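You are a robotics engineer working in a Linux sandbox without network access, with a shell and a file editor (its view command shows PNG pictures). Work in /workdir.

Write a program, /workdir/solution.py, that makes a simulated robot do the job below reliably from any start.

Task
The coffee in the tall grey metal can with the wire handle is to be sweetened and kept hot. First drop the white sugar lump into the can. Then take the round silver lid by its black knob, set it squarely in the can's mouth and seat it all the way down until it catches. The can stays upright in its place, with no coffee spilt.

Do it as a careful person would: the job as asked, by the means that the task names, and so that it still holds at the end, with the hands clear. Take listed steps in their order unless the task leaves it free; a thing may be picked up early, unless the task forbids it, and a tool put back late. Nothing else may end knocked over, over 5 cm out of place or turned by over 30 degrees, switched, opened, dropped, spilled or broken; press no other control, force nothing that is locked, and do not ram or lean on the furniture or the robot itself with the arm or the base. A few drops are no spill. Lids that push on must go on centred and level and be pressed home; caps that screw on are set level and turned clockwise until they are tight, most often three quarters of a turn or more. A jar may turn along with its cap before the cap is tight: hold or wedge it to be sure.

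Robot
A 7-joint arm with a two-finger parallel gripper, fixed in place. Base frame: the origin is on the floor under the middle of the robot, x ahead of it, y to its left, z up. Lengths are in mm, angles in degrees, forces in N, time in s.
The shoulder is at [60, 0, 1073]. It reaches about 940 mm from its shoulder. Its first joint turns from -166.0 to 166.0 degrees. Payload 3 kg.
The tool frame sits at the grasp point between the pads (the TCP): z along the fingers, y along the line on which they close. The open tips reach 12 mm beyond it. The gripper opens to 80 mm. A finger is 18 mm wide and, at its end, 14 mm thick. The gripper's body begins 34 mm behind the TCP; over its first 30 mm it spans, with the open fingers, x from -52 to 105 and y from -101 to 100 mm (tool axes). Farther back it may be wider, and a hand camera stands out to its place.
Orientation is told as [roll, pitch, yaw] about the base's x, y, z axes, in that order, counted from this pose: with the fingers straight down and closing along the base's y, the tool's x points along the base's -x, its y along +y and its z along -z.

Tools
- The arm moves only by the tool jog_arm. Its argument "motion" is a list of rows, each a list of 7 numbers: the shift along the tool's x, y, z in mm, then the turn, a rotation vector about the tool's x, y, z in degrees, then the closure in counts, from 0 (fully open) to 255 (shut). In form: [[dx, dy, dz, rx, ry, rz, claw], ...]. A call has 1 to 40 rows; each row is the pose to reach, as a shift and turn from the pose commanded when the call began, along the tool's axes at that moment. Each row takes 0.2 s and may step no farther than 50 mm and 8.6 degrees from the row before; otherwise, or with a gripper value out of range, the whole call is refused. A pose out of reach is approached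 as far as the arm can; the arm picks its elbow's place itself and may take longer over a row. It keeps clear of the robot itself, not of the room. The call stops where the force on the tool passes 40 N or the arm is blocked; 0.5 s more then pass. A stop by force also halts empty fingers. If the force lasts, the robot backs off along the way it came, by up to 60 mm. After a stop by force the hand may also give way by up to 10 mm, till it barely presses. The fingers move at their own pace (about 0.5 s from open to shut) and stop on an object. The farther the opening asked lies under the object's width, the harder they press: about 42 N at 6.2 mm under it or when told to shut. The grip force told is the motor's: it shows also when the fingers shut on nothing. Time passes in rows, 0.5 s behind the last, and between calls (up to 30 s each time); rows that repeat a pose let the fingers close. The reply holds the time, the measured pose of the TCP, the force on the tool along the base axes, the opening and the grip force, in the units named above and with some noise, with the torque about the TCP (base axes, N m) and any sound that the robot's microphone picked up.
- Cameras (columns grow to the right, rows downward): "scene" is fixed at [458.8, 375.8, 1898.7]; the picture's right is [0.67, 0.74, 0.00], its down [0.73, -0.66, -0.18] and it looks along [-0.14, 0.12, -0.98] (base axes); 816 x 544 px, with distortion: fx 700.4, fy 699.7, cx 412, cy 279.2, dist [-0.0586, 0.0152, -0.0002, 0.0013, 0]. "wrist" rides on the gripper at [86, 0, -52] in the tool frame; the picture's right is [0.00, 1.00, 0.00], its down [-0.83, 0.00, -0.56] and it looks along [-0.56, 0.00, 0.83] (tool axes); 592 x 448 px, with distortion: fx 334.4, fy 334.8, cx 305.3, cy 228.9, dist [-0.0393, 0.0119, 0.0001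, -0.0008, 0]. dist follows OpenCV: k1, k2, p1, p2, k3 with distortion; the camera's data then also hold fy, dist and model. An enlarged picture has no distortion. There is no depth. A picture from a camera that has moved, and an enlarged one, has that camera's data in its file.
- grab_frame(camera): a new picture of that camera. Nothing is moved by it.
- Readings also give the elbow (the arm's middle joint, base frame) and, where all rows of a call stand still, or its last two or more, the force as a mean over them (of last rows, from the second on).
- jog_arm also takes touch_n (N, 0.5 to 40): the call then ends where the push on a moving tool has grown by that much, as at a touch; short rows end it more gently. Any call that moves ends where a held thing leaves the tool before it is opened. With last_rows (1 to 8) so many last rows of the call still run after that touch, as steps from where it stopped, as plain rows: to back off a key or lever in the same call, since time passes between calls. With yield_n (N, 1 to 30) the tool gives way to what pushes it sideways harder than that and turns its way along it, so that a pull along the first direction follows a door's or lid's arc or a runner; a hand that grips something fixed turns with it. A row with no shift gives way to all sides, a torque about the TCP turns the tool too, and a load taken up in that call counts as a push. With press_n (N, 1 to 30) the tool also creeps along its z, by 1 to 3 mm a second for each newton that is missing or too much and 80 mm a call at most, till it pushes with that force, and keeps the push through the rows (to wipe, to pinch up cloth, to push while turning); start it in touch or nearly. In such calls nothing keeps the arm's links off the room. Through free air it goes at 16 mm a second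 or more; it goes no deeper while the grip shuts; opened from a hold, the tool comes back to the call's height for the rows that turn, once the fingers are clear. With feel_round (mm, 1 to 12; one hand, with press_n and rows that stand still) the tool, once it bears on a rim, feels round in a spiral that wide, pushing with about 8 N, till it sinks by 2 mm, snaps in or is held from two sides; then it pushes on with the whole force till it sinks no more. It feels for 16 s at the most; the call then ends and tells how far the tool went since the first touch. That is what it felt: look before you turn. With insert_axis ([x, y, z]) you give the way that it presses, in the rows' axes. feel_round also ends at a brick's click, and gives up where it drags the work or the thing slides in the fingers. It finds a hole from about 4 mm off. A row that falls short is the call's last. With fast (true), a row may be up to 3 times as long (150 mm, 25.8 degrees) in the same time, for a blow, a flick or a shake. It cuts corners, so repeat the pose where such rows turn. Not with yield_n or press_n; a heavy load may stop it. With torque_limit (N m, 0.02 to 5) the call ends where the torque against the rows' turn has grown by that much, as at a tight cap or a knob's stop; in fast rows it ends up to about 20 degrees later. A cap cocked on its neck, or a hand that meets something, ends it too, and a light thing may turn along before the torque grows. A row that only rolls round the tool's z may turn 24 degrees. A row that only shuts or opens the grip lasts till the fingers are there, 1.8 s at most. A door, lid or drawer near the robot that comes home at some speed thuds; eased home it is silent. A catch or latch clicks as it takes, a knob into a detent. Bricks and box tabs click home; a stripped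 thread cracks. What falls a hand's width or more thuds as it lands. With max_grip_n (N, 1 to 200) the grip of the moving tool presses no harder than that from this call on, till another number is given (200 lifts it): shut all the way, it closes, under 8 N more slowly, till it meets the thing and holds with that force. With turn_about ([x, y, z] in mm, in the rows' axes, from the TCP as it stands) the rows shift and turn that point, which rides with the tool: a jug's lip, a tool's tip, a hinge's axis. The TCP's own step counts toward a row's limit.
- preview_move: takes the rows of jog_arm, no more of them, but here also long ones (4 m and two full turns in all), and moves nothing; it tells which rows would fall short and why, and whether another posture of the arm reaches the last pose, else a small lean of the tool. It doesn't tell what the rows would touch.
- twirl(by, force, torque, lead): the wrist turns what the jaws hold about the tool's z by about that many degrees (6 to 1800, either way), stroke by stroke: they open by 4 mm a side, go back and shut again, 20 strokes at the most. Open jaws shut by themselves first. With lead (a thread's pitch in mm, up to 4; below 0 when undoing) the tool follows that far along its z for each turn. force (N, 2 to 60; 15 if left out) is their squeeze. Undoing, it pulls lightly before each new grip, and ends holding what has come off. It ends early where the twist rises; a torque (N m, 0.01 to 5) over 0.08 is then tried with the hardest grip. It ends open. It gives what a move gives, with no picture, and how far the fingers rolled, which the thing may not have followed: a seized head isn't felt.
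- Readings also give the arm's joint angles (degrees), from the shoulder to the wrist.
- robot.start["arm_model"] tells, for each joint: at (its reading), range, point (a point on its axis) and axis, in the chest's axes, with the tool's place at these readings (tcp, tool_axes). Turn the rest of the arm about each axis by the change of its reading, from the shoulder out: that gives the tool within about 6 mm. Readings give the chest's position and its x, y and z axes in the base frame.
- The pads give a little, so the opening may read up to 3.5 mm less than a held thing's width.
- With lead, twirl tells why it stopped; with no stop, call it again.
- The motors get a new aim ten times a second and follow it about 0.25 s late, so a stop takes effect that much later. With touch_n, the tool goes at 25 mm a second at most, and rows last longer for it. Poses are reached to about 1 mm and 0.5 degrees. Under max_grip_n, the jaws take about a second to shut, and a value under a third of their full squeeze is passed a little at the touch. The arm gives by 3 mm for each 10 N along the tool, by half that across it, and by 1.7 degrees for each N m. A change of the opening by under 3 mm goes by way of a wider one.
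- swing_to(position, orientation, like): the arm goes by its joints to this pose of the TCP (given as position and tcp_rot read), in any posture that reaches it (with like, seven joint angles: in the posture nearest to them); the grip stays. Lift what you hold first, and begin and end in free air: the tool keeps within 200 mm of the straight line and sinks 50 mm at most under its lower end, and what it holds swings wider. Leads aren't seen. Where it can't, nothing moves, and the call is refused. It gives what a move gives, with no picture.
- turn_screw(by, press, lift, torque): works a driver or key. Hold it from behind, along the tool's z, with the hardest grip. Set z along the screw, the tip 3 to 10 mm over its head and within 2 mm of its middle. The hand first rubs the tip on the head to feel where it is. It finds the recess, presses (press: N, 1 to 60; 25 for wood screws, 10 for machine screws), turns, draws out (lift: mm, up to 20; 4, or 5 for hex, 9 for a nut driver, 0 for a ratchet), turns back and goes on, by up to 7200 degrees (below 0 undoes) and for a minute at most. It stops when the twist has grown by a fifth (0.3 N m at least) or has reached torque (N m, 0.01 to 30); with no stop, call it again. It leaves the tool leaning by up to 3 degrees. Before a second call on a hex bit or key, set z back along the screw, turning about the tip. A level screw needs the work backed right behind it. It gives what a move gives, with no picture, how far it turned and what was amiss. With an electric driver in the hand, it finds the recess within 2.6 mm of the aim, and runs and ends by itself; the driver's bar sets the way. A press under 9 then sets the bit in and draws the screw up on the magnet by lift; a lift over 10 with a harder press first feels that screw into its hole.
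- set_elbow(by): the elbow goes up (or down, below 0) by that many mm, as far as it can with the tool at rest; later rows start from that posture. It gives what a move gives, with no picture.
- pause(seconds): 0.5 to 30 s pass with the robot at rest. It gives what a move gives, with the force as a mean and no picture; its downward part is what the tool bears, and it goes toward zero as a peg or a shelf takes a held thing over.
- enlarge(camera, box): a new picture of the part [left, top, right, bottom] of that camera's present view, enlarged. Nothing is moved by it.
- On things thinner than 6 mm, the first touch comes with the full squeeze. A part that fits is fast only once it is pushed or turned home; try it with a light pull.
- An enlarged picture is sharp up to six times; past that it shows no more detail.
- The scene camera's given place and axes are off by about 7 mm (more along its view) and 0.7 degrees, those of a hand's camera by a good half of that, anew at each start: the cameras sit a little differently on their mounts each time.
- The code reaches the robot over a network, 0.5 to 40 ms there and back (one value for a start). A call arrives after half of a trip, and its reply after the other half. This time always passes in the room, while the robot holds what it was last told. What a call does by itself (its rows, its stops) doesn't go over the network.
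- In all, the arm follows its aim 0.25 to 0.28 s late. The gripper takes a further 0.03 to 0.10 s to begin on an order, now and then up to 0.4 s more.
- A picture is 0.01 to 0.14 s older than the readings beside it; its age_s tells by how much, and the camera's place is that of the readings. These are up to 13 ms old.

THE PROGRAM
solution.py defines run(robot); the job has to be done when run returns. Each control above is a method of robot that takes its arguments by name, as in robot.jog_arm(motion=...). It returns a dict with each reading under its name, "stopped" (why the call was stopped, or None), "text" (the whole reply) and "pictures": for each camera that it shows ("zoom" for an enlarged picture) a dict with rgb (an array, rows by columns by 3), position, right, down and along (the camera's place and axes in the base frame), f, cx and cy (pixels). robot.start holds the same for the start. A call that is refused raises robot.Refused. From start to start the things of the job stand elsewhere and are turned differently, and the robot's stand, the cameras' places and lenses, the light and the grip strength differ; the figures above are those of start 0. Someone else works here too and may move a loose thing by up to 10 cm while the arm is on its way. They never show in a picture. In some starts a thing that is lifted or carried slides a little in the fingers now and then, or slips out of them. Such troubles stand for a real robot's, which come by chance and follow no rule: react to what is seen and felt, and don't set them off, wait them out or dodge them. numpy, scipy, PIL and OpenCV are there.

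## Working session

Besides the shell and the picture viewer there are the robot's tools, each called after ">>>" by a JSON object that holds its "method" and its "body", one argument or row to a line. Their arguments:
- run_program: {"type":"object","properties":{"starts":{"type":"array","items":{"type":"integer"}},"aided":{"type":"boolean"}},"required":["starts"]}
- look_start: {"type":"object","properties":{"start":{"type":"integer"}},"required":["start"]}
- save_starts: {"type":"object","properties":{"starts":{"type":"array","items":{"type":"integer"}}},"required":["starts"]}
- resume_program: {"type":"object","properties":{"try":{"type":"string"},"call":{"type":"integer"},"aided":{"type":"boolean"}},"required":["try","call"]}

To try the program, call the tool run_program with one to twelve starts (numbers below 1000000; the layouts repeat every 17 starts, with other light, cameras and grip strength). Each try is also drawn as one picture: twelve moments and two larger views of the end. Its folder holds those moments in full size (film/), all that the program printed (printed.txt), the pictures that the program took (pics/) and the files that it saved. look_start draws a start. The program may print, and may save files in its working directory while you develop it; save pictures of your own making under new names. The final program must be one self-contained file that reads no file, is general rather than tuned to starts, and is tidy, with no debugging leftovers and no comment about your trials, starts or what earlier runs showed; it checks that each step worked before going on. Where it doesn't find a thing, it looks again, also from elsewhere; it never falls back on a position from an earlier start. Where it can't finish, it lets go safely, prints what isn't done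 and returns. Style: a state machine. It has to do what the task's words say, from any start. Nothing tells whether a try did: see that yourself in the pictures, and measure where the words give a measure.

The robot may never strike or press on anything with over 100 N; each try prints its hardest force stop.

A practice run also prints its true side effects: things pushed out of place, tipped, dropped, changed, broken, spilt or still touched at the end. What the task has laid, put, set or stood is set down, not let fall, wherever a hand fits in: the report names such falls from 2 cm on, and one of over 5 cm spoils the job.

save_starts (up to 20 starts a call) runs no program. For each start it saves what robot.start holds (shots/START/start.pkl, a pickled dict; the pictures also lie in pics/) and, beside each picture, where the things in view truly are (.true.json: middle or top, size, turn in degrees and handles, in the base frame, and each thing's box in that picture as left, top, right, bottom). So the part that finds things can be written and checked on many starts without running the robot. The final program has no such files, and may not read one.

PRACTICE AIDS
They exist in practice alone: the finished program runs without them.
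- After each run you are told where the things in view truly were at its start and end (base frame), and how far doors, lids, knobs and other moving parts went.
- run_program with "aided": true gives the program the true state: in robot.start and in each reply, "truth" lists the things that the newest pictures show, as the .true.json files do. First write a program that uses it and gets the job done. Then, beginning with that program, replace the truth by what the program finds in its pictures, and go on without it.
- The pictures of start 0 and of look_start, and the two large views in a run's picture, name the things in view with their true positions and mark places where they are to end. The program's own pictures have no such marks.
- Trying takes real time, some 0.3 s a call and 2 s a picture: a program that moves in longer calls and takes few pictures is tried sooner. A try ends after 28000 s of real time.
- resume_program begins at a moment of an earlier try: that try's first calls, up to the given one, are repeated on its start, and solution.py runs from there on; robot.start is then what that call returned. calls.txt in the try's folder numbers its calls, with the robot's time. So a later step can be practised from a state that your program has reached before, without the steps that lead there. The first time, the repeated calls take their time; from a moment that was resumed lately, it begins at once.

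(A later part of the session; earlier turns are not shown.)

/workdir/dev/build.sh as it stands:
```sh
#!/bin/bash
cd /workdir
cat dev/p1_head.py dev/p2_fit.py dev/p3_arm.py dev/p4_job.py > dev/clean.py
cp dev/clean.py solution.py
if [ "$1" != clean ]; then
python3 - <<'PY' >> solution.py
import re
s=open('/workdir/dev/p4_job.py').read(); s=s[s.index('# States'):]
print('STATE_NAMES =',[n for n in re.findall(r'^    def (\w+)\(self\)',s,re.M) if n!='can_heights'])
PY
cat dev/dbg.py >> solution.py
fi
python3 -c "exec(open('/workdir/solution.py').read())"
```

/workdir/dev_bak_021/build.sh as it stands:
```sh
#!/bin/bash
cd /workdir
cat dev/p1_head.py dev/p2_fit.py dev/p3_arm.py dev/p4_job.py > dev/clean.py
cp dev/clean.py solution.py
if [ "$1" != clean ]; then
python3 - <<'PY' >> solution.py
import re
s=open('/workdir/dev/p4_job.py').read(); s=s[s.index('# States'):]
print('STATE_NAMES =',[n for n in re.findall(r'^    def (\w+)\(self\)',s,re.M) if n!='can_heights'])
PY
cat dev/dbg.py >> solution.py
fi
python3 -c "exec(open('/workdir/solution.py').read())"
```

View /workdir/runs/026_start2005/film.png

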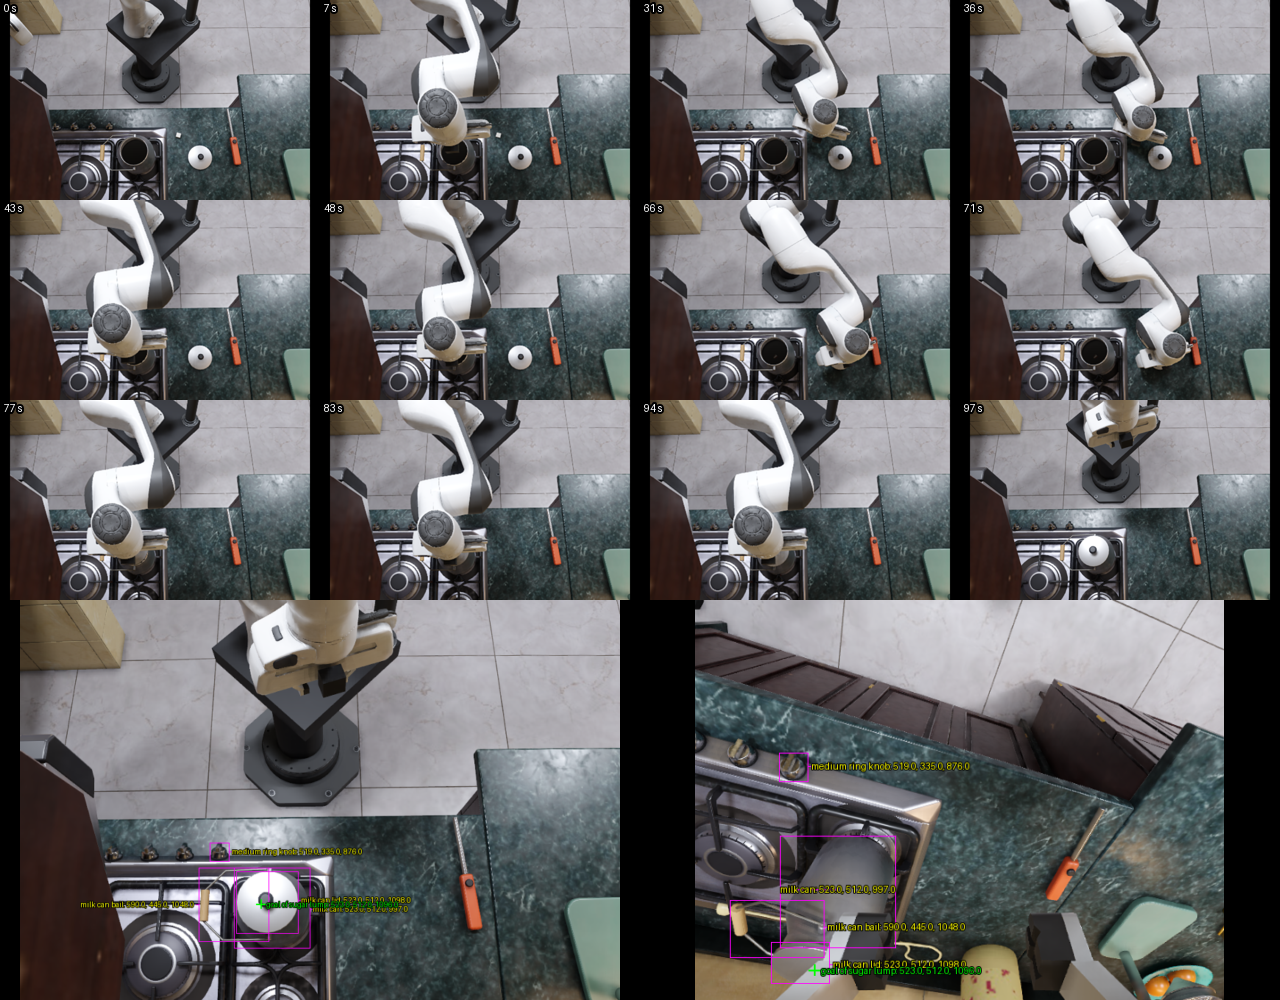

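```bash
cd /workdir && ls runs/026_start2005 runs/026_start2005/pics runs/026_start2005/film; cut -c1-150 runs/026_start2005/calls.txt; cat dev/moved.py; cat dev/mont.py
```

```text
runs/026_start2005:
calls.txt
film
film.png
pics
printed.txt
solution.py

runs/026_start2005/film:
00_0s.png
01_7s.png
02_31s.png
03_36s.png
04_43s.png
05_48s.png
06_66s.png
07_71s.png
08_77s.png
09_83s.png
10_94s.png
11_97s.png

runs/026_start2005/pics:
000_scene.json
000_scene.png
000_wrist.json
000_wrist.png
003_wrist.json
003_wrist.png
005_wrist.json
005_wrist.png
007_wrist.json
007_wrist.png
010_wrist.json
010_wrist.png
012_wrist.json
012_wrist.png
016_wrist.json
016_wrist.png
018_wrist.json
018_wrist.png
021_wrist.json
021_wrist.png
026_wrist.json
026_wrist.png
035_wrist.json
035_wrist.png
039_wrist.json
039_wrist.png
041_wrist.json
041_wrist.png
044_wrist.json
044_wrist.png
049_wrist.json
049_wrist.png
053_wrist.json
053_wrist.png
057_wrist.json
057_wrist.png
066_wrist.json
066_wrist.png
1 6.8 s jog_arm
2 6.8 s grab_frame
3 9.2 s jog_arm
4 9.2 s grab_frame
5 11.8 s jog_arm
6 11.8 s grab_frame
7 15.5 s jog_arm
8 15.5 s grab_frame
9 17.9 s jog_arm
10 17.9 s grab_frame
11 20.1 s jog_arm
12 30.6 s jog_arm
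13 30.6 s grab_frame
14 34.6 s jog_arm
15 34.6 s grab_frame
16 36.0 s jog_arm
17 36.0 s grab_frame
18 38.0 s jog_arm
19 40.8 s jog_arm
20 42.7 s jog_arm
21 42.7 s grab_frame
22 44.2 s jog_arm
23 47.8 s jog_arm
24 48.9 s jog_arm
25 50.4 s jog_arm
26 52.1 s jog_arm
27 54.2 s jog_arm
28 54.2 s grab_frame
29 55.6 s jog_arm
30 66.0 s jog_arm
31 66.0 s grab_frame
32 70.0 s jog_arm
33 70.0 s grab_frame
34 71.3 s jog_arm
35 71.4 s grab_frame
36 72.5 s jog_arm
37 75.0 s jog_arm
38 77.2 s jog_arm
39 77.2 s grab_frame
40 79.0 s jog_arm
41 80.1 s jog_arm
42 81.2 s jog_arm
43 81.2 s grab_frame
44 82.7 s jog_arm
45 83.8 s jog_arm
46 83.8 s grab_frame
47 85.7 s jog_arm
48 88.6 s jog_arm
49 90.7 s jog_arm
50 91.8 s jog_arm
51 93.1 s jog_arm
52 94.2 s jog_arm
53 94.3 s grab_frame
54 97.0 s jog_arm
import sys,glob,re,numpy as np
for d in sorted(sum((glob.glob(f'/workdir/runs/{a}*') for a in sys.argv[1:]),[])):
    t=open(d+'/trace.txt').read()
    P=lambda n:np.array([[float(x) for x in m.split()] for m in re.findall(n+r' -> Fit\(\[([^\]]*)\]',t)])
    o=[]
    for n in ('spot_lid','spot_lump'):
        p=P(n); o.append(np.round(np.hypot(*np.diff(p[:,:2],axis=0).T)).astype(int).tolist())
    if max(o[0][1:]+o[1][1:]+[0])>8 or max(o[0][:1]+o[1][:1]+[0])>32: print(d,o)
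import sys
from PIL import Image, ImageDraw
def mont(files,out,cols=3,scale=1.0):
    ims=[Image.open(f).convert('RGB') for f in files]
    ims=[i.resize((int(i.width*scale),int(i.height*scale)),Image.LANCZOS) for i in ims]
    w=max(i.width for i in ims);h=max(i.height for i in ims)
    W=Image.new('RGB',(w*min(cols,len(ims)),h*((len(ims)+cols-1)//cols)))
    for k,i in enumerate(ims):
        ImageDraw.Draw(i).text((3,3),'/'.join(files[k].split('/')[-3:]),fill=(255,255,0))
        W.paste(i,((k%cols)*w,(k//cols)*h))
    W.save(out)
if __name__=='__main__':
    mont(sys.argv[3:],'/workdir/pics/t.png',int(sys.argv[1]),float(sys.argv[2]))
```

```bash
cd /workdir && cp solution.py dev/final_026.py && cat dev/stale.py && cat dev/slip.sh && cat dev/fault.py && cat dev/dbg.py && cat dev/summ.py
```

```text
# ---- test harness: makes the program's beliefs stale, as if things had been moved
_done = set()
def _once(state, fn):
    f = getattr(Job, state)
    @_ft.wraps(f)
    def g(self):
        k = (state, self.thing.name)
        if k not in _done:
            _done.add(k); fn(self)
        return f(self)
    setattr(Job, state, g)
def _shift(lo, hi):
    return np.exp(_rng.uniform(np.log(lo), np.log(hi))) * heading(_rng.uniform(0, 360))
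def _thing(j):
    near = Surroundings(j.overview, j.sighting.centre, j.thing.radius, j.thing.ground(j.sighting), [])
    for _ in range(200):
        d = _shift(8, 100); p = j.sighting.centre + d
        ok = near.free_radius(p[None])[0] > j.thing.radius + 10 and apart(p, j.can) > 175 and apart(p, j.arm.shoulder) < apart(j.sighting.centre, j.arm.shoulder) + 10
        if ok and (j.thing is j.lid or apart(p, j.places[j.lid]) > 85): break
    else: return
    j.sighting.centre = p; j.places[j.thing] = p; print('STALE', j.thing.name, d)
def _can(j):
    d = _shift(6, 100); j.can = j.can + d; print('STALE can', d)
def _seat(j):
    d = _shift(3.5, 9); j.arm.settle(j.seating_pose(6).shifted(d))
    j.lid_in_hand.centre = j.lid_in_hand.centre - j.arm.aim.axes.T @ d; print('STALE seat', d)
_once('reach', _thing); _once('carry', _can); _once('press_lid', _seat)
_run = run
def run(robot):
    global _rng
    _done.clear(); _rng = np.random.default_rng(int(robot.start['pictures']['scene']['rgb'].sum()))
    _run(robot)
#!/bin/bash
# usage: slip.sh "sugar lump"|lid lo hi seed
cd /workdir; dev/build.sh
echo "FAULT=('STATE carry $1','STATE align_lid $1'); ROWS=($2,$3); SEED=$4" >> solution.py
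cat dev/fault.py >> solution.py

# ---- test harness: lets the held thing go once, somewhere on the carry
class _Slip(_Spy):
    def __init__(s, r):
        _Spy.__init__(s, r)
        s.rng = np.random.default_rng(int(r.start['pictures']['scene']['rgb'].sum()) + SEED)
        s.left = int(s.rng.integers(*ROWS)); s.fired = False
    def jog_arm(s, **k):
        call = _Spy.__getattr__(s, 'jog_arm')
        st = [t for t in _TR if t.startswith('STATE')][-1]
        if s.fired or not st.startswith(FAULT): return call(**k)
        rows = k['motion']; moving = len(rows) - 2
        if ROWS[1] <= 0:
            if np.hypot(*rows[-1][:2]) < 120: return call(**k)
            s.left += moving
        elif s.left >= moving:
            s.left -= moving; return call(**k)
        s.fired = True
        n = s.left
        call(motion=rows[:n] + [r[:6] + [140] for r in rows[n:n + 2]])
        rep = dict(call(motion=[[0, 0, 0, 0, 0, 0, 255]] * 2))
        rep['heard'] = ' '.join(str(l[2].get('heard') or '') for l in _LOG[-2:])
        rep['stopped'] = 'the held thing left the tool'
        print('SLIP at', rep['position'], rep['heard'], [(t['centre'], t.get('tilt')) for t in rep.get('truth', []) if t['name'].endswith(FAULT[0].split()[-1])])
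        return rep
def run(robot):
    try: Job(_Slip(robot)).run()
    finally:
        _pk.dump(_LOG, open('log.pkl', 'wb')); open('trace.txt', 'w').write('\n'.join(_TR) + '\n')
        _print(' '.join(t.split()[1] for t in _TR if t.startswith('STATE')))


# ---- development tracing
import pickle as _pk, functools as _ft
np.set_printoptions(suppress=True, precision=1, linewidth=200)
_LOG = []
_TR = []
_print = print
def print(*a):
    t = ' '.join(str(x) for x in a); _TR.append(t)
    if not t.startswith((' ', 'STATE')): _print(t)
def _fmt(v):
    if isinstance(v, Fit): return f"Fit({v.centre} yaw {v.yaw:.1f} tilt {v.tilt:.1f} sup {v.support:.2f}{' mount '+str(np.round(v.mount,2).tolist()) if v.mount is not None else ''})"
    return getattr(v, '__name__', str(v))
def _wrap(owner, name):
    f = getattr(owner, name) if owner else globals()[name]
    @_ft.wraps(f)
    def g(*a, **k):
        r = f(*a, **k)
        if name != 'fit_shape' or k.get('calibrate') or (a[1] is RIM and a[3][2] == 0) or a[3] == [5, 5, 5, 5, 5, 0]: print('   ', name, '->', _fmt(r))
        return r
    if owner: setattr(owner, name, g)
    else: globals()[name] = g
for _n in ('spot_can', 'spot_lid', 'spot_lump', 'fit_shape'): _wrap(None, _n)
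for _c in (Lump, Lid):
    for _n in ('refit',): _wrap(_c, _n)
for _n in ('see_held_lid', 'choose_grasp'): _wrap(Job, _n)
def _state(name):
    f = getattr(Job, name)
    @_ft.wraps(f)
    def g(self, *a):
        print('STATE', name, self.thing.name, 'worktop', None if self.worktop is None else round(self.worktop, 1), 'can', self.can)
        return f(self, *a)
    setattr(Job, name, g)
for _n in STATE_NAMES: _state(_n)
class _Spy:
    def __init__(s, r): s._r = r; s.start = r.start; s.Refused = r.Refused; s.n = 0; _LOG.append(('start', {}, r.start))
    def __getattr__(s, name):
        def call(**k):
            rep = getattr(s._r, name)(**k); s.n += 1; _LOG.append((name, k, rep))
            o = {a: b for a, b in k.items() if a != 'motion'}
            if 'position' in rep:
                extra = [l for l in rep['text'].split('\n') if l.split(':')[0] not in ('time_s','position','tcp_rot','wrist_force','mean force','wrist_torque','gripper_width','finger_force','joint angles','elbow','chest position','chest axes') and not l.startswith('joints allow')]
                print(f"  #{s.n} {name} {len(k.get('motion', []))} {o or ''} t={rep['time_s']} p={rep['position']} r={rep['tcp_rot']} F={rep.get('mean force', rep['wrist_force'])} w={rep['gripper_width']} g={rep['finger_force']}", *extra)
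            else: print(f"  #{s.n} {name} {o}", [(t['name'].split()[-1], *t['centre'], t.get('yaw'), t.get('tilt')) for t in rep.get('truth', []) if t['name'] in ('sugar lump', 'milk can', 'milk can lid')] or '')
            return rep
        return call
def run(robot):
    try: Job(_Spy(robot)).run()
    finally:
        _pk.dump(_LOG, open('log.pkl', 'wb')); open('trace.txt', 'w').write('\n'.join(_TR) + '\n')
        _print(' '.join(t.split()[1] for t in _TR if t.startswith('STATE')))
import sys,glob,pickle,re,numpy as np
for d in sorted(glob.glob(f'/workdir/runs/{sys.argv[1]}*'),key=lambda s:(s.split('_start')[0],int(s.split('_start')[1]))):
    t=open(d+'/trace.txt').read(); log=pickle.load(open(d+'/log.pkl','rb'))
    g=lambda p:re.findall(p,t)
    cal=g(r'sup ([\d.]+) mount')
    ref=g(r'refit -> Fit.*sup ([\d.]+)'); held=g(r'see_held_lid -> Fit.*tilt ([\d.]+) sup ([\d.]+)')
    ch=[(round(float(a)),b) for a,b in g(r'choose_grasp -> \(([-\d.]+), (\d+)')]
    trk=g(r'fit_shape -> Fit\([^)]*sup ([\d.]+)\)')
    F=np.array([r.get('mean force',r['wrist_force']) for n,k,r in log[1:] if 'position' in r])
    heard=[(i,r['heard']) for i,(n,k,r) in enumerate(log) if r.get('heard')]
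    stops=[i for i,(n,k,r) in enumerate(log) if r.get('stopped')]
    last=[[x for x in r.get('truth',[]) if x['name']=='sugar lump'] for n,k,r in log]; last=[x[0]['centre'] for x in last if x]
    print(d.split('/')[-1],'cal',*cal,'refit',min(ref or '-'),'held',*[f'{a}/{b}' for a,b in held],'trk',*trk,ch,'Fxy %.1f Fz %.0f'%(np.hypot(F[:,0],F[:,1]).max(),F[:,2].max()),heard,stops,'lump z',last[-1][2] if last else '')
```

```bash
cd /workdir && dev/build.sh && cat dev/stale.py >> solution.py
```

```text
(no output)
```

>>> {"method": "run_program", "body": {
  "starts": [1,4,7,9,12,15],
  "aided": true
}}

```text
start 1: the program ran to its end; ended at 186 s after 87 calls; force stops 0; side effects: none; picture: runs/027_start1/film.png
truly, at the start (base frame, mm): sugar lump middle [262.0, 503.0, 857.0], turned 101.0 degrees; milk can middle [453.0, 512.0, 997.0], turned -135.0 degrees; milk can bail middle [520.0, 445.0, 1048.0], turned to -100.0 degrees (shut -100.0, open 0.0)
truly, at the end (base frame, mm): milk can middle [453.0, 512.0, 997.0], turned -135.0 degrees; milk can lid middle [453.0, 512.0, 1098.0], turned -154.0 degrees; milk can bail middle [520.0, 445.0, 1048.0], turned to -100.0 degrees (shut -100.0, open 0.0); medium ring knob middle [448.0, 335.0, 876.0], turned to 0.0 degrees (shut 0.0, open 170.0)
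truly, parts that move: milk can bail turns from -100 (shut) to 0 (open) degrees: -100 at the start, -100 to -100 on the way, -100 at the end; medium ring knob turns from 0 (shut) to 170 (open) degrees: 0 at the start, 0 to 0 on the way, 0 at the end; large ring knob turns from 0 (shut) to 170 (open) degrees: 0 at the start, 0 to 0 on the way, 0 at the end; wok ring knob turns from 0 (shut) to 170 (open) degrees: 0 at the start, 0 to 0 on the way, 0 at the end; lighter button slides from 0 (shut) to 4 (open) mm: -0 at the start, -0 to -0 on the way, -0 at the end; flask pump slides from 0 (shut) to 22 (open) mm: -0 at the start, -0 to -0 on the way, -0 at the end; crockery cupboard right drawer slides from 0 (shut) to 359 (open) mm: 0 at the start, 0 to 0 on the way, 0 at the end
STALE sugar lump [-47.8 -12.5   0. ]
STALE can [ 13.  -29.5   0. ]
STALE lid [-23.5 -84.4   0. ]
STALE can [-7.2  9.6  0. ]
STALE seat [6.5 3.6 0. ]
Done: the sugar is in the coffee and the lid has caught.
survey measure_can look_down reach look_down reach grasp carry search_can carry drop_lump sweeten_done look_down reach look_down reach grasp carry search_can carry align_lid press_lid carry align_lid press_lid release_lid withdraw

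start 4: the program ran to its end; ended at 189 s after 93 calls; force stops 0; side effects: none; picture: runs/027_start4/film.png
truly, at the start (base frame, mm): sugar lump middle [458.0, 631.0, 857.0], turned 97.0 degrees; milk can middle [523.0, 441.0, 997.0], turned -135.0 degrees
truly, at the end (base frame, mm): milk can middle [523.0, 441.0, 997.0], turned -135.0 degrees; milk can lid middle [523.0, 441.0, 1098.0], turned -150.0 degrees; milk can bail middle [590.0, 374.0, 1048.0], turned to -100.0 degrees (shut -100.0, open 0.0); medium ring knob middle [519.0, 264.0, 876.0], turned to 0.0 degrees (shut 0.0, open 170.0)
truly, parts that move: milk can bail turns from -100 (shut) to 0 (open) degrees: -100 at the start, -100 to -100 on the way, -100 at the end; medium ring knob turns from 0 (shut) to 170 (open) degrees: 0 at the start, 0 to 0 on the way, 0 at the end; large ring knob turns from 0 (shut) to 170 (open) degrees: 0 at the start, 0 to 0 on the way, 0 at the end; wok ring knob turns from 0 (shut) to 170 (open) degrees: 0 at the start, 0 to 0 on the way, 0 at the end; simmer ring knob turns from 0 (shut) to 170 (open) degrees: 0 at the start, 0 to 0 on the way, 0 at the end; flask pump slides from 0 (shut) to 22 (open) mm: -0 at the start, -0 to -0 on the way, -0 at the end; lighter button slides from 0 (shut) to 4 (open) mm: -0 at the start, -0 to -0 on the way, -0 at the end; crockery cupboard right drawer slides from 0 (shut) to 359 (open) mm: 0 at the start, 0 to 0 on the way, 0 at the end
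STALE sugar lump [ -5.2 -25.3   0. ]
STALE can [ 10.  -35.8   0. ]
STALE lid [-7.  -9.3  0. ]
STALE can [  5.9 -18.    0. ]
STALE seat [-1.8  6.8  0. ]
Done: the sugar is in the coffee and the lid has caught.
survey measure_can look_down reach look_down reach grasp carry search_can carry drop_lump sweeten_done look_down reach look_down reach grasp carry search_can carry align_lid press_lid carry align_lid press_lid release_lid withdraw

start 7: the program ran to its end; ended at 161 s after 79 calls; force stops 0; side effects: none; picture: runs/027_start7/film.png
truly, at the start (base frame, mm): sugar lump middle [187.0, 607.0, 857.0], turned -7.0 degrees; milk can middle [488.0, 477.0, 997.0], turned -135.0 degrees
truly, at the end (base frame, mm): milk can middle [488.0, 477.0, 997.0], turned -135.0 degrees; milk can lid middle [488.0, 477.0, 1098.0], turned -161.0 degrees; milk can bail middle [555.0, 410.0, 1048.0], turned to -100.0 degrees (shut -100.0, open 0.0); medium ring knob middle [484.0, 299.0, 876.0], turned to 0.0 degrees (shut 0.0, open 170.0)
truly, parts that move: milk can bail turns from -100 (shut) to 0 (open) degrees: -100 at the start, -100 to -100 on the way, -100 at the end; medium ring knob turns from 0 (shut) to 170 (open) degrees: 0 at the start, 0 to 0 on the way, 0 at the end; large ring knob turns from 0 (shut) to 170 (open) degrees: 0 at the start, 0 to 0 on the way, 0 at the end; wok ring knob turns from 0 (shut) to 170 (open) degrees: 0 at the start, 0 to 0 on the way, 0 at the end; simmer ring knob turns from 0 (shut) to 170 (open) degrees: 0 at the start, 0 to 0 on the way, 0 at the end; lighter button slides from 0 (shut) to 4 (open) mm: -0 at the start, -0 to -0 on the way, -0 at the end; crockery cupboard right drawer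 slides from 0 (shut) to 359 (open) mm: 0 at the start, 0 to 0 on the way, 0 at the end
STALE sugar lump [-14.5 -23.9   0. ]
STALE can [-19.2 -10.9   0. ]
STALE lid [-59.9 -31.9   0. ]
STALE can [-59.9 -53.1   0. ]
STALE seat [ 6.  -3.4  0. ]
Done: the sugar is in the coffee and the lid has caught.
survey measure_can look_down reach look_down reach grasp carry search_can carry drop_lump sweeten_done look_down reach look_down reach grasp carry search_can carry align_lid press_lid release_lid withdraw

start 9: the program ran to its end; ended at 147 s after 71 calls; force stops 0; side effects: none; picture: runs/027_start9/film.png
truly, at the start (base frame, mm): sugar lump middle [543.0, 246.0, 857.0], turned -35.0 degrees; milk can middle [682.0, -8.0, 997.0], turned 180.0 degrees; milk can bail middle [682.0, -103.0, 1048.0], turned to -100.0 degrees (shut -100.0, open 0.0)
truly, at the end (base frame, mm): milk can middle [682.0, -8.0, 997.0], turned -180.0 degrees; milk can lid middle [682.0, -8.0, 1098.0], turned 165.0 degrees; milk can bail middle [682.0, -103.0, 1048.0], turned to -100.0 degrees (shut -100.0, open 0.0); medium ring knob middle [554.0, -130.0, 876.0], turned to 0.0 degrees (shut 0.0, open 170.0)
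truly, parts that move: milk can bail turns from -100 (shut) to 0 (open) degrees: -100 at the start, -100 to -100 on the way, -100 at the end; medium ring knob turns from 0 (shut) to 170 (open) degrees: 0 at the start, 0 to 0 on the way, 0 at the end; large ring knob turns from 0 (shut) to 170 (open) degrees: 0 at the start, 0 to 0 on the way, 0 at the end; wok ring knob turns from 0 (shut) to 170 (open) degrees: 0 at the start, 0 to 0 on the way, 0 at the end; lighter button slides from 0 (shut) to 4 (open) mm: -0 at the start, -0 to -0 on the way, -0 at the end; crockery cupboard right drawer slides from 0 (shut) to 359 (open) mm: 0 at the start, 0 to 0 on the way, 0 at the end; simmer ring knob turns from 0 (shut) to 170 (open) degrees: 0 at the start, 0 to 0 on the way, 0 at the end
STALE sugar lump [-32.5  35.2   0. ]
STALE can [ 23.9 -25.3   0. ]
STALE lid [ 11.5 -12.    0. ]
STALE can [-7.9  2.   0. ]
STALE seat [-1.8 -5.5  0. ]
Done: the sugar is in the coffee and the lid has caught.
survey measure_can look_down reach look_down reach grasp carry search_can carry drop_lump sweeten_done look_down reach look_down reach grasp carry align_lid press_lid release_lid withdraw

start 12: the program ran to its end; ended at 159 s after 82 calls; force stops 0; side effects: none; picture: runs/027_start12/film.png
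truly, at the start (base frame, mm): sugar lump middle [155.0, 619.0, 857.0], turned -58.0 degrees; milk can middle [453.0, 441.0, 997.0], turned -135.0 degrees; milk can bail middle [520.0, 374.0, 1048.0], turned to -100.0 degrees (shut -100.0, open 0.0)
truly, at the end (base frame, mm): milk can middle [453.0, 442.0, 997.0], turned -135.0 degrees; milk can lid middle [453.0, 442.0, 1098.0], turned -163.0 degrees; milk can bail middle [520.0, 375.0, 1048.0], turned to -100.0 degrees (shut -100.0, open 0.0); medium ring knob middle [448.0, 264.0, 876.0], turned to 0.0 degrees (shut 0.0, open 170.0)
truly, parts that move: milk can bail turns from -100 (shut) to 0 (open) degrees: -100 at the start, -100 to -100 on the way, -100 at the end; medium ring knob turns from 0 (shut) to 170 (open) degrees: 0 at the start, 0 to 0 on the way, 0 at the end; large ring knob turns from 0 (shut) to 170 (open) degrees: 0 at the start, 0 to 0 on the way, 0 at the end; wok ring knob turns from 0 (shut) to 170 (open) degrees: 0 at the start, 0 to 0 on the way, 0 at the end; simmer ring knob turns from 0 (shut) to 170 (open) degrees: 0 at the start, 0 to 0 on the way, 0 at the end; lighter button slides from 0 (shut) to 4 (open) mm: -0 at the start, -0 to -0 on the way, -0 at the end; crockery cupboard right drawer slides from 0 (shut) to 359 (open) mm: 0 at the start, 0 to 0 on the way, 0 at the end
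STALE sugar lump [ 32.3 -37.    0. ]
STALE can [15.8 -8.9  0. ]
STALE lid [-45.2  -1.6   0. ]
STALE can [-12.4  13.9   0. ]
STALE seat [3.7 1.9 0. ]
Done: the sugar is in the coffee and the lid has caught.
survey measure_can look_down reach look_down reach grasp carry search_can carry drop_lump sweeten_done look_down reach look_down reach grasp carry search_can carry align_lid press_lid release_lid withdraw

start 15: the program ran to its end; ended at 116 s after 57 calls; force stops 0; side effects: none; picture: runs/027_start15/film.png
truly, at the start (base frame, mm): sugar lump middle [240.0, 549.0, 857.0], turned -26.0 degrees; milk can middle [453.0, 512.0, 997.0], turned -135.0 degrees
truly, at the end (base frame, mm): milk can middle [453.0, 512.0, 997.0], turned -135.0 degrees; milk can lid middle [453.0, 512.0, 1098.0], turned -159.0 degrees; milk can bail middle [520.0, 444.0, 1048.0], turned to -100.0 degrees (shut -100.0, open 0.0); medium ring knob middle [448.0, 335.0, 876.0], turned to 0.0 degrees (shut 0.0, open 170.0)
truly, parts that move: milk can bail turns from -100 (shut) to 0 (open) degrees: -100 at the start, -100 to -100 on the way, -100 at the end; medium ring knob turns from 0 (shut) to 170 (open) degrees: 0 at the start, 0 to 0 on the way, 0 at the end; large ring knob turns from 0 (shut) to 170 (open) degrees: 0 at the start, 0 to 0 on the way, 0 at the end; wok ring knob turns from 0 (shut) to 170 (open) degrees: 0 at the start, 0 to 0 on the way, 0 at the end; simmer ring knob turns from 0 (shut) to 170 (open) degrees: 0 at the start, 0 to 0 on the way, 0 at the end; lighter button slides from 0 (shut) to 4 (open) mm: -0 at the start, -0 to -0 on the way, -0 at the end; crockery cupboard right drawer slides from 0 (shut) to 359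 (open) mm: 0 at the start, 0 to 0 on the way, 0 at the end
STALE sugar lump [  2.1 -12.4   0. ]
STALE can [ 5.8 -6.7  0. ]
STALE lid [-13.  -14.7   0. ]
STALE can [-4.1  5.   0. ]
STALE seat [ 4.1 -6.4  0. ]
Done: the sugar is in the coffee and the lid has caught.
survey measure_can look_down reach grasp carry drop_lump sweeten_done look_down reach look_down reach grasp carry align_lid press_lid release_lid withdraw
```

```bash
cd /workdir && dev/slip.sh lid 2 16 5 && tail -3 solution.py >/dev/null
```

```text
(no output)
```

>>> {"method": "run_program", "body": {
  "starts": [2,5,8,11,14],
  "aided": true
}}

```text
start 2: the program ran to its end; ended at 120 s after 63 calls; force stops 0; side effects: none; picture: runs/028_start2/film.png
truly, at the start (base frame, mm): sugar lump middle [175.0, 669.0, 857.0], turned 148.0 degrees; milk can middle [452.0, 512.0, 997.0], turned -135.0 degrees; milk can bail middle [519.0, 445.0, 1048.0], turned to -100.0 degrees (shut -100.0, open 0.0)
truly, at the end (base frame, mm): milk can middle [452.0, 512.0, 997.0], turned -135.0 degrees; milk can lid middle [452.0, 512.0, 1098.0], turned -159.0 degrees; milk can bail middle [519.0, 445.0, 1048.0], turned to -100.0 degrees (shut -100.0, open 0.0); medium ring knob middle [448.0, 335.0, 876.0], turned to 0.0 degrees (shut 0.0, open 170.0)
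truly, parts that move: milk can bail turns from -100 (shut) to 0 (open) degrees: -100 at the start, -100 to -100 on the way, -100 at the end; medium ring knob turns from 0 (shut) to 170 (open) degrees: 0 at the start, 0 to 0 on the way, 0 at the end; large ring knob turns from 0 (shut) to 170 (open) degrees: 0 at the start, 0 to 0 on the way, 0 at the end; wok ring knob turns from 0 (shut) to 170 (open) degrees: 0 at the start, 0 to 0 on the way, 0 at the end; simmer ring knob turns from 0 (shut) to 170 (open) degrees: 0 at the start, 0 to 0 on the way, 0 at the end; lighter button slides from 0 (shut) to 4 (open) mm: -0 at the start, -0 to -0 on the way, -0 at the end; crockery cupboard right drawer slides from 0 (shut) to 359 (open) mm: 0 at the start, 0 to 0 on the way, 0 at the end
SLIP at [338.4, 623.3, 1162.5] thud  [([289.0, 667.0, 866.0], 0)]
The lid slipped out of the fingers.
Done: the sugar is in the coffee and the lid has caught.
survey measure_can look_down reach grasp carry drop_lump sweeten_done look_down reach grasp carry lost look_down reach grasp carry align_lid press_lid release_lid withdraw

start 5: the program ran to its end; ended at 139 s after 73 calls; force stops 0; side effects: none; picture: runs/028_start5/film.png
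truly, at the start (base frame, mm): sugar lump middle [314.0, 506.0, 857.0], turned -140.0 degrees; milk can middle [523.0, 512.0, 997.0], turned -135.0 degrees
truly, at the end (base frame, mm): milk can middle [523.0, 512.0, 997.0], turned -135.0 degrees; milk can lid middle [523.0, 512.0, 1098.0], turned -168.0 degrees; milk can bail middle [590.0, 445.0, 1048.0], turned to -100.0 degrees (shut -100.0, open 0.0); medium ring knob middle [519.0, 335.0, 876.0], turned to 0.0 degrees (shut 0.0, open 170.0)
truly, parts that move: milk can bail turns from -100 (shut) to 0 (open) degrees: -100 at the start, -100 to -100 on the way, -100 at the end; medium ring knob turns from 0 (shut) to 170 (open) degrees: 0 at the start, 0 to 0 on the way, 0 at the end; large ring knob turns from 0 (shut) to 170 (open) degrees: 0 at the start, 0 to 0 on the way, 0 at the end; wok ring knob turns from 0 (shut) to 170 (open) degrees: 0 at the start, 0 to 0 on the way, 0 at the end; simmer ring knob turns from 0 (shut) to 170 (open) degrees: 0 at the start, 0 to 0 on the way, 0 at the end; lighter button slides from 0 (shut) to 4 (open) mm: -0 at the start, -0 to -0 on the way, -0 at the end; pot cupboard left door turns from 0 (shut) to 100 (open) degrees: 0 at the start, 0 to 0 on the way, 0 at the end; crockery cupboard right drawer slides from 0 (shut) to 359 (open) mm: 0 at the start, 0 to 0 on the way, 0 at the end
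SLIP at [523.8, 511.6, 1173.7] thud  []
The lid slipped out of the fingers.
Done: the sugar is in the coffee and the lid has caught.
survey measure_can look_down reach grasp carry drop_lump sweeten_done look_down reach grasp carry lost look_down search look_down reach grasp carry align_lid press_lid release_lid withdraw

start 8: the program ran to its end; ended at 124 s after 65 calls; force stops 0; side effects: none; picture: runs/028_start8/film.png
truly, at the start (base frame, mm): sugar lump middle [331.0, 734.0, 857.0], turned 175.0 degrees; milk can middle [488.0, 477.0, 997.0], turned -135.0 degrees; milk can bail middle [555.0, 410.0, 1048.0], turned to -100.0 degrees (shut -100.0, open 0.0)
truly, at the end (base frame, mm): milk can middle [488.0, 476.0, 997.0], turned -135.0 degrees; milk can lid middle [488.0, 476.0, 1098.0], turned -162.0 degrees; milk can bail middle [555.0, 409.0, 1048.0], turned to -100.0 degrees (shut -100.0, open 0.0); medium ring knob middle [484.0, 299.0, 876.0], turned to 0.0 degrees (shut 0.0, open 170.0)
truly, parts that move: milk can bail turns from -100 (shut) to 0 (open) degrees: -100 at the start, -100 to -100 on the way, -100 at the end; medium ring knob turns from 0 (shut) to 170 (open) degrees: 0 at the start, 0 to 0 on the way, 0 at the end; large ring knob turns from 0 (shut) to 170 (open) degrees: 0 at the start, 0 to 0 on the way, 0 at the end; wok ring knob turns from 0 (shut) to 170 (open) degrees: 0 at the start, 0 to 0 on the way, 0 at the end; simmer ring knob turns from 0 (shut) to 170 (open) degrees: 0 at the start, 0 to 0 on the way, 0 at the end; lighter button slides from 0 (shut) to 4 (open) mm: -0 at the start, -0 to -0 on the way, -0 at the end; crockery cupboard right drawer slides from 0 (shut)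 to 359 (open) mm: 0 at the start, 0 to 0 on the way, 0 at the end
SLIP at [376.3, 586.4, 1161.1] thud  [([320.0, 642.0, 866.0], 0)]
The lid slipped out of the fingers.
Done: the sugar is in the coffee and the lid has caught.
survey measure_can look_down reach grasp carry drop_lump sweeten_done look_down reach grasp carry lost look_down reach grasp carry align_lid press_lid release_lid withdraw

start 11: the program ran to its end; ended at 120 s after 62 calls; force stops 0; side effects: none; picture: runs/028_start11/film.png
truly, at the start (base frame, mm): sugar lump middle [347.0, 480.0, 857.0], turned -151.0 degrees; milk can middle [523.0, 441.0, 997.0], turned -135.0 degrees
truly, at the end (base frame, mm): milk can middle [523.0, 441.0, 997.0], turned -135.0 degrees; milk can lid middle [523.0, 441.0, 1098.0], turned -151.0 degrees; milk can bail middle [590.0, 374.0, 1048.0], turned to -100.0 degrees (shut -100.0, open 0.0); medium ring knob middle [519.0, 264.0, 876.0], turned to 0.0 degrees (shut 0.0, open 170.0)
truly, parts that move: milk can bail turns from -100 (shut) to 0 (open) degrees: -100 at the start, -100 to -100 on the way, -100 at the end; medium ring knob turns from 0 (shut) to 170 (open) degrees: 0 at the start, 0 to 0 on the way, 0 at the end; large ring knob turns from 0 (shut) to 170 (open) degrees: 0 at the start, 0 to 0 on the way, 0 at the end; wok ring knob turns from 0 (shut) to 170 (open) degrees: 0 at the start, 0 to 0 on the way, 0 at the end; simmer ring knob turns from 0 (shut) to 170 (open) degrees: 0 at the start, 0 to 0 on the way, 0 at the end; lighter button slides from 0 (shut) to 4 (open) mm: -0 at the start, -0 to -0 on the way, -0 at the end; flask pump slides from 0 (shut) to 22 (open) mm: -0 at the start, -0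 to -0 on the way, -0 at the end; press ram slides from 0 (shut) to 93 (open) mm: 0 at the start, 0 to 0 on the way, 0 at the end
SLIP at [354.0, 608.2, 1156.2] thud  [([353.0, 606.0, 866.0], 0)]
The lid slipped out of the fingers.
Done: the sugar is in the coffee and the lid has caught.
survey measure_can look_down reach grasp carry drop_lump sweeten_done look_down reach grasp carry lost look_down reach grasp carry align_lid press_lid release_lid withdraw

start 14: the program ran to its end; ended at 123 s after 65 calls; force stops 0; side effects: none; picture: runs/028_start14/film.png
truly, at the start (base frame, mm): sugar lump middle [288.0, 616.0, 857.0], turned 81.0 degrees; milk can middle [559.0, 477.0, 997.0], turned -135.0 degrees; milk can bail middle [626.0, 410.0, 1048.0], turned to -100.0 degrees (shut -100.0, open 0.0); medium ring knob middle [554.0, 299.0, 876.0], turned to 0.0 degrees (shut 0.0, open 170.0); large ring knob middle [605.0, 249.0, 876.0], turned to 0.0 degrees (shut 0.0, open 170.0)
truly, at the end (base frame, mm): milk can middle [559.0, 477.0, 997.0], turned -135.0 degrees; milk can lid middle [559.0, 477.0, 1098.0], turned -163.0 degrees; milk can bail middle [626.0, 410.0, 1048.0], turned to -100.0 degrees (shut -100.0, open 0.0); medium ring knob middle [554.0, 299.0, 876.0], turned to 0.0 degrees (shut 0.0, open 170.0)
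truly, parts that move: milk can bail turns from -100 (shut) to 0 (open) degrees: -100 at the start, -100 to -100 on the way, -100 at the end; medium ring knob turns from 0 (shut) to 170 (open) degrees: 0 at the start, 0 to 0 on the way, 0 at the end; large ring knob turns from 0 (shut) to 170 (open) degrees: 0 at the start, 0 to 0 on the way, 0 at the end; wok ring knob turns from 0 (shut) to 170 (open) degrees: 0 at the start, 0 to 0 on the way, 0 at the end; simmer ring knob turns from 0 (shut) to 170 (open) degrees: 0 at the start, 0 to 0 on the way, 0 at the end; lighter button slides from 0 (shut) to 4 (open) mm: -0 at the start, -0 to -0 on the way, -0 at the end; crockery cupboard right drawer slides from 0 (shut) to 359 (open) mm: 0 at the start, 0 to 0 on the way, 0 at the end
SLIP at [503.1, 535.5, 1168.8] thud  [([413.0, 620.0, 866.0], 0)]
The lid slipped out of the fingers.
Done: the sugar is in the coffee and the lid has caught.
survey measure_can look_down reach grasp carry drop_lump sweeten_done look_down reach grasp carry lost look_down reach grasp carry align_lid press_lid release_lid withdraw
```

```bash
cd /workdir && dev/build.sh clean && cmp solution.py dev/final_026.py && echo same
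```

```text
same
```

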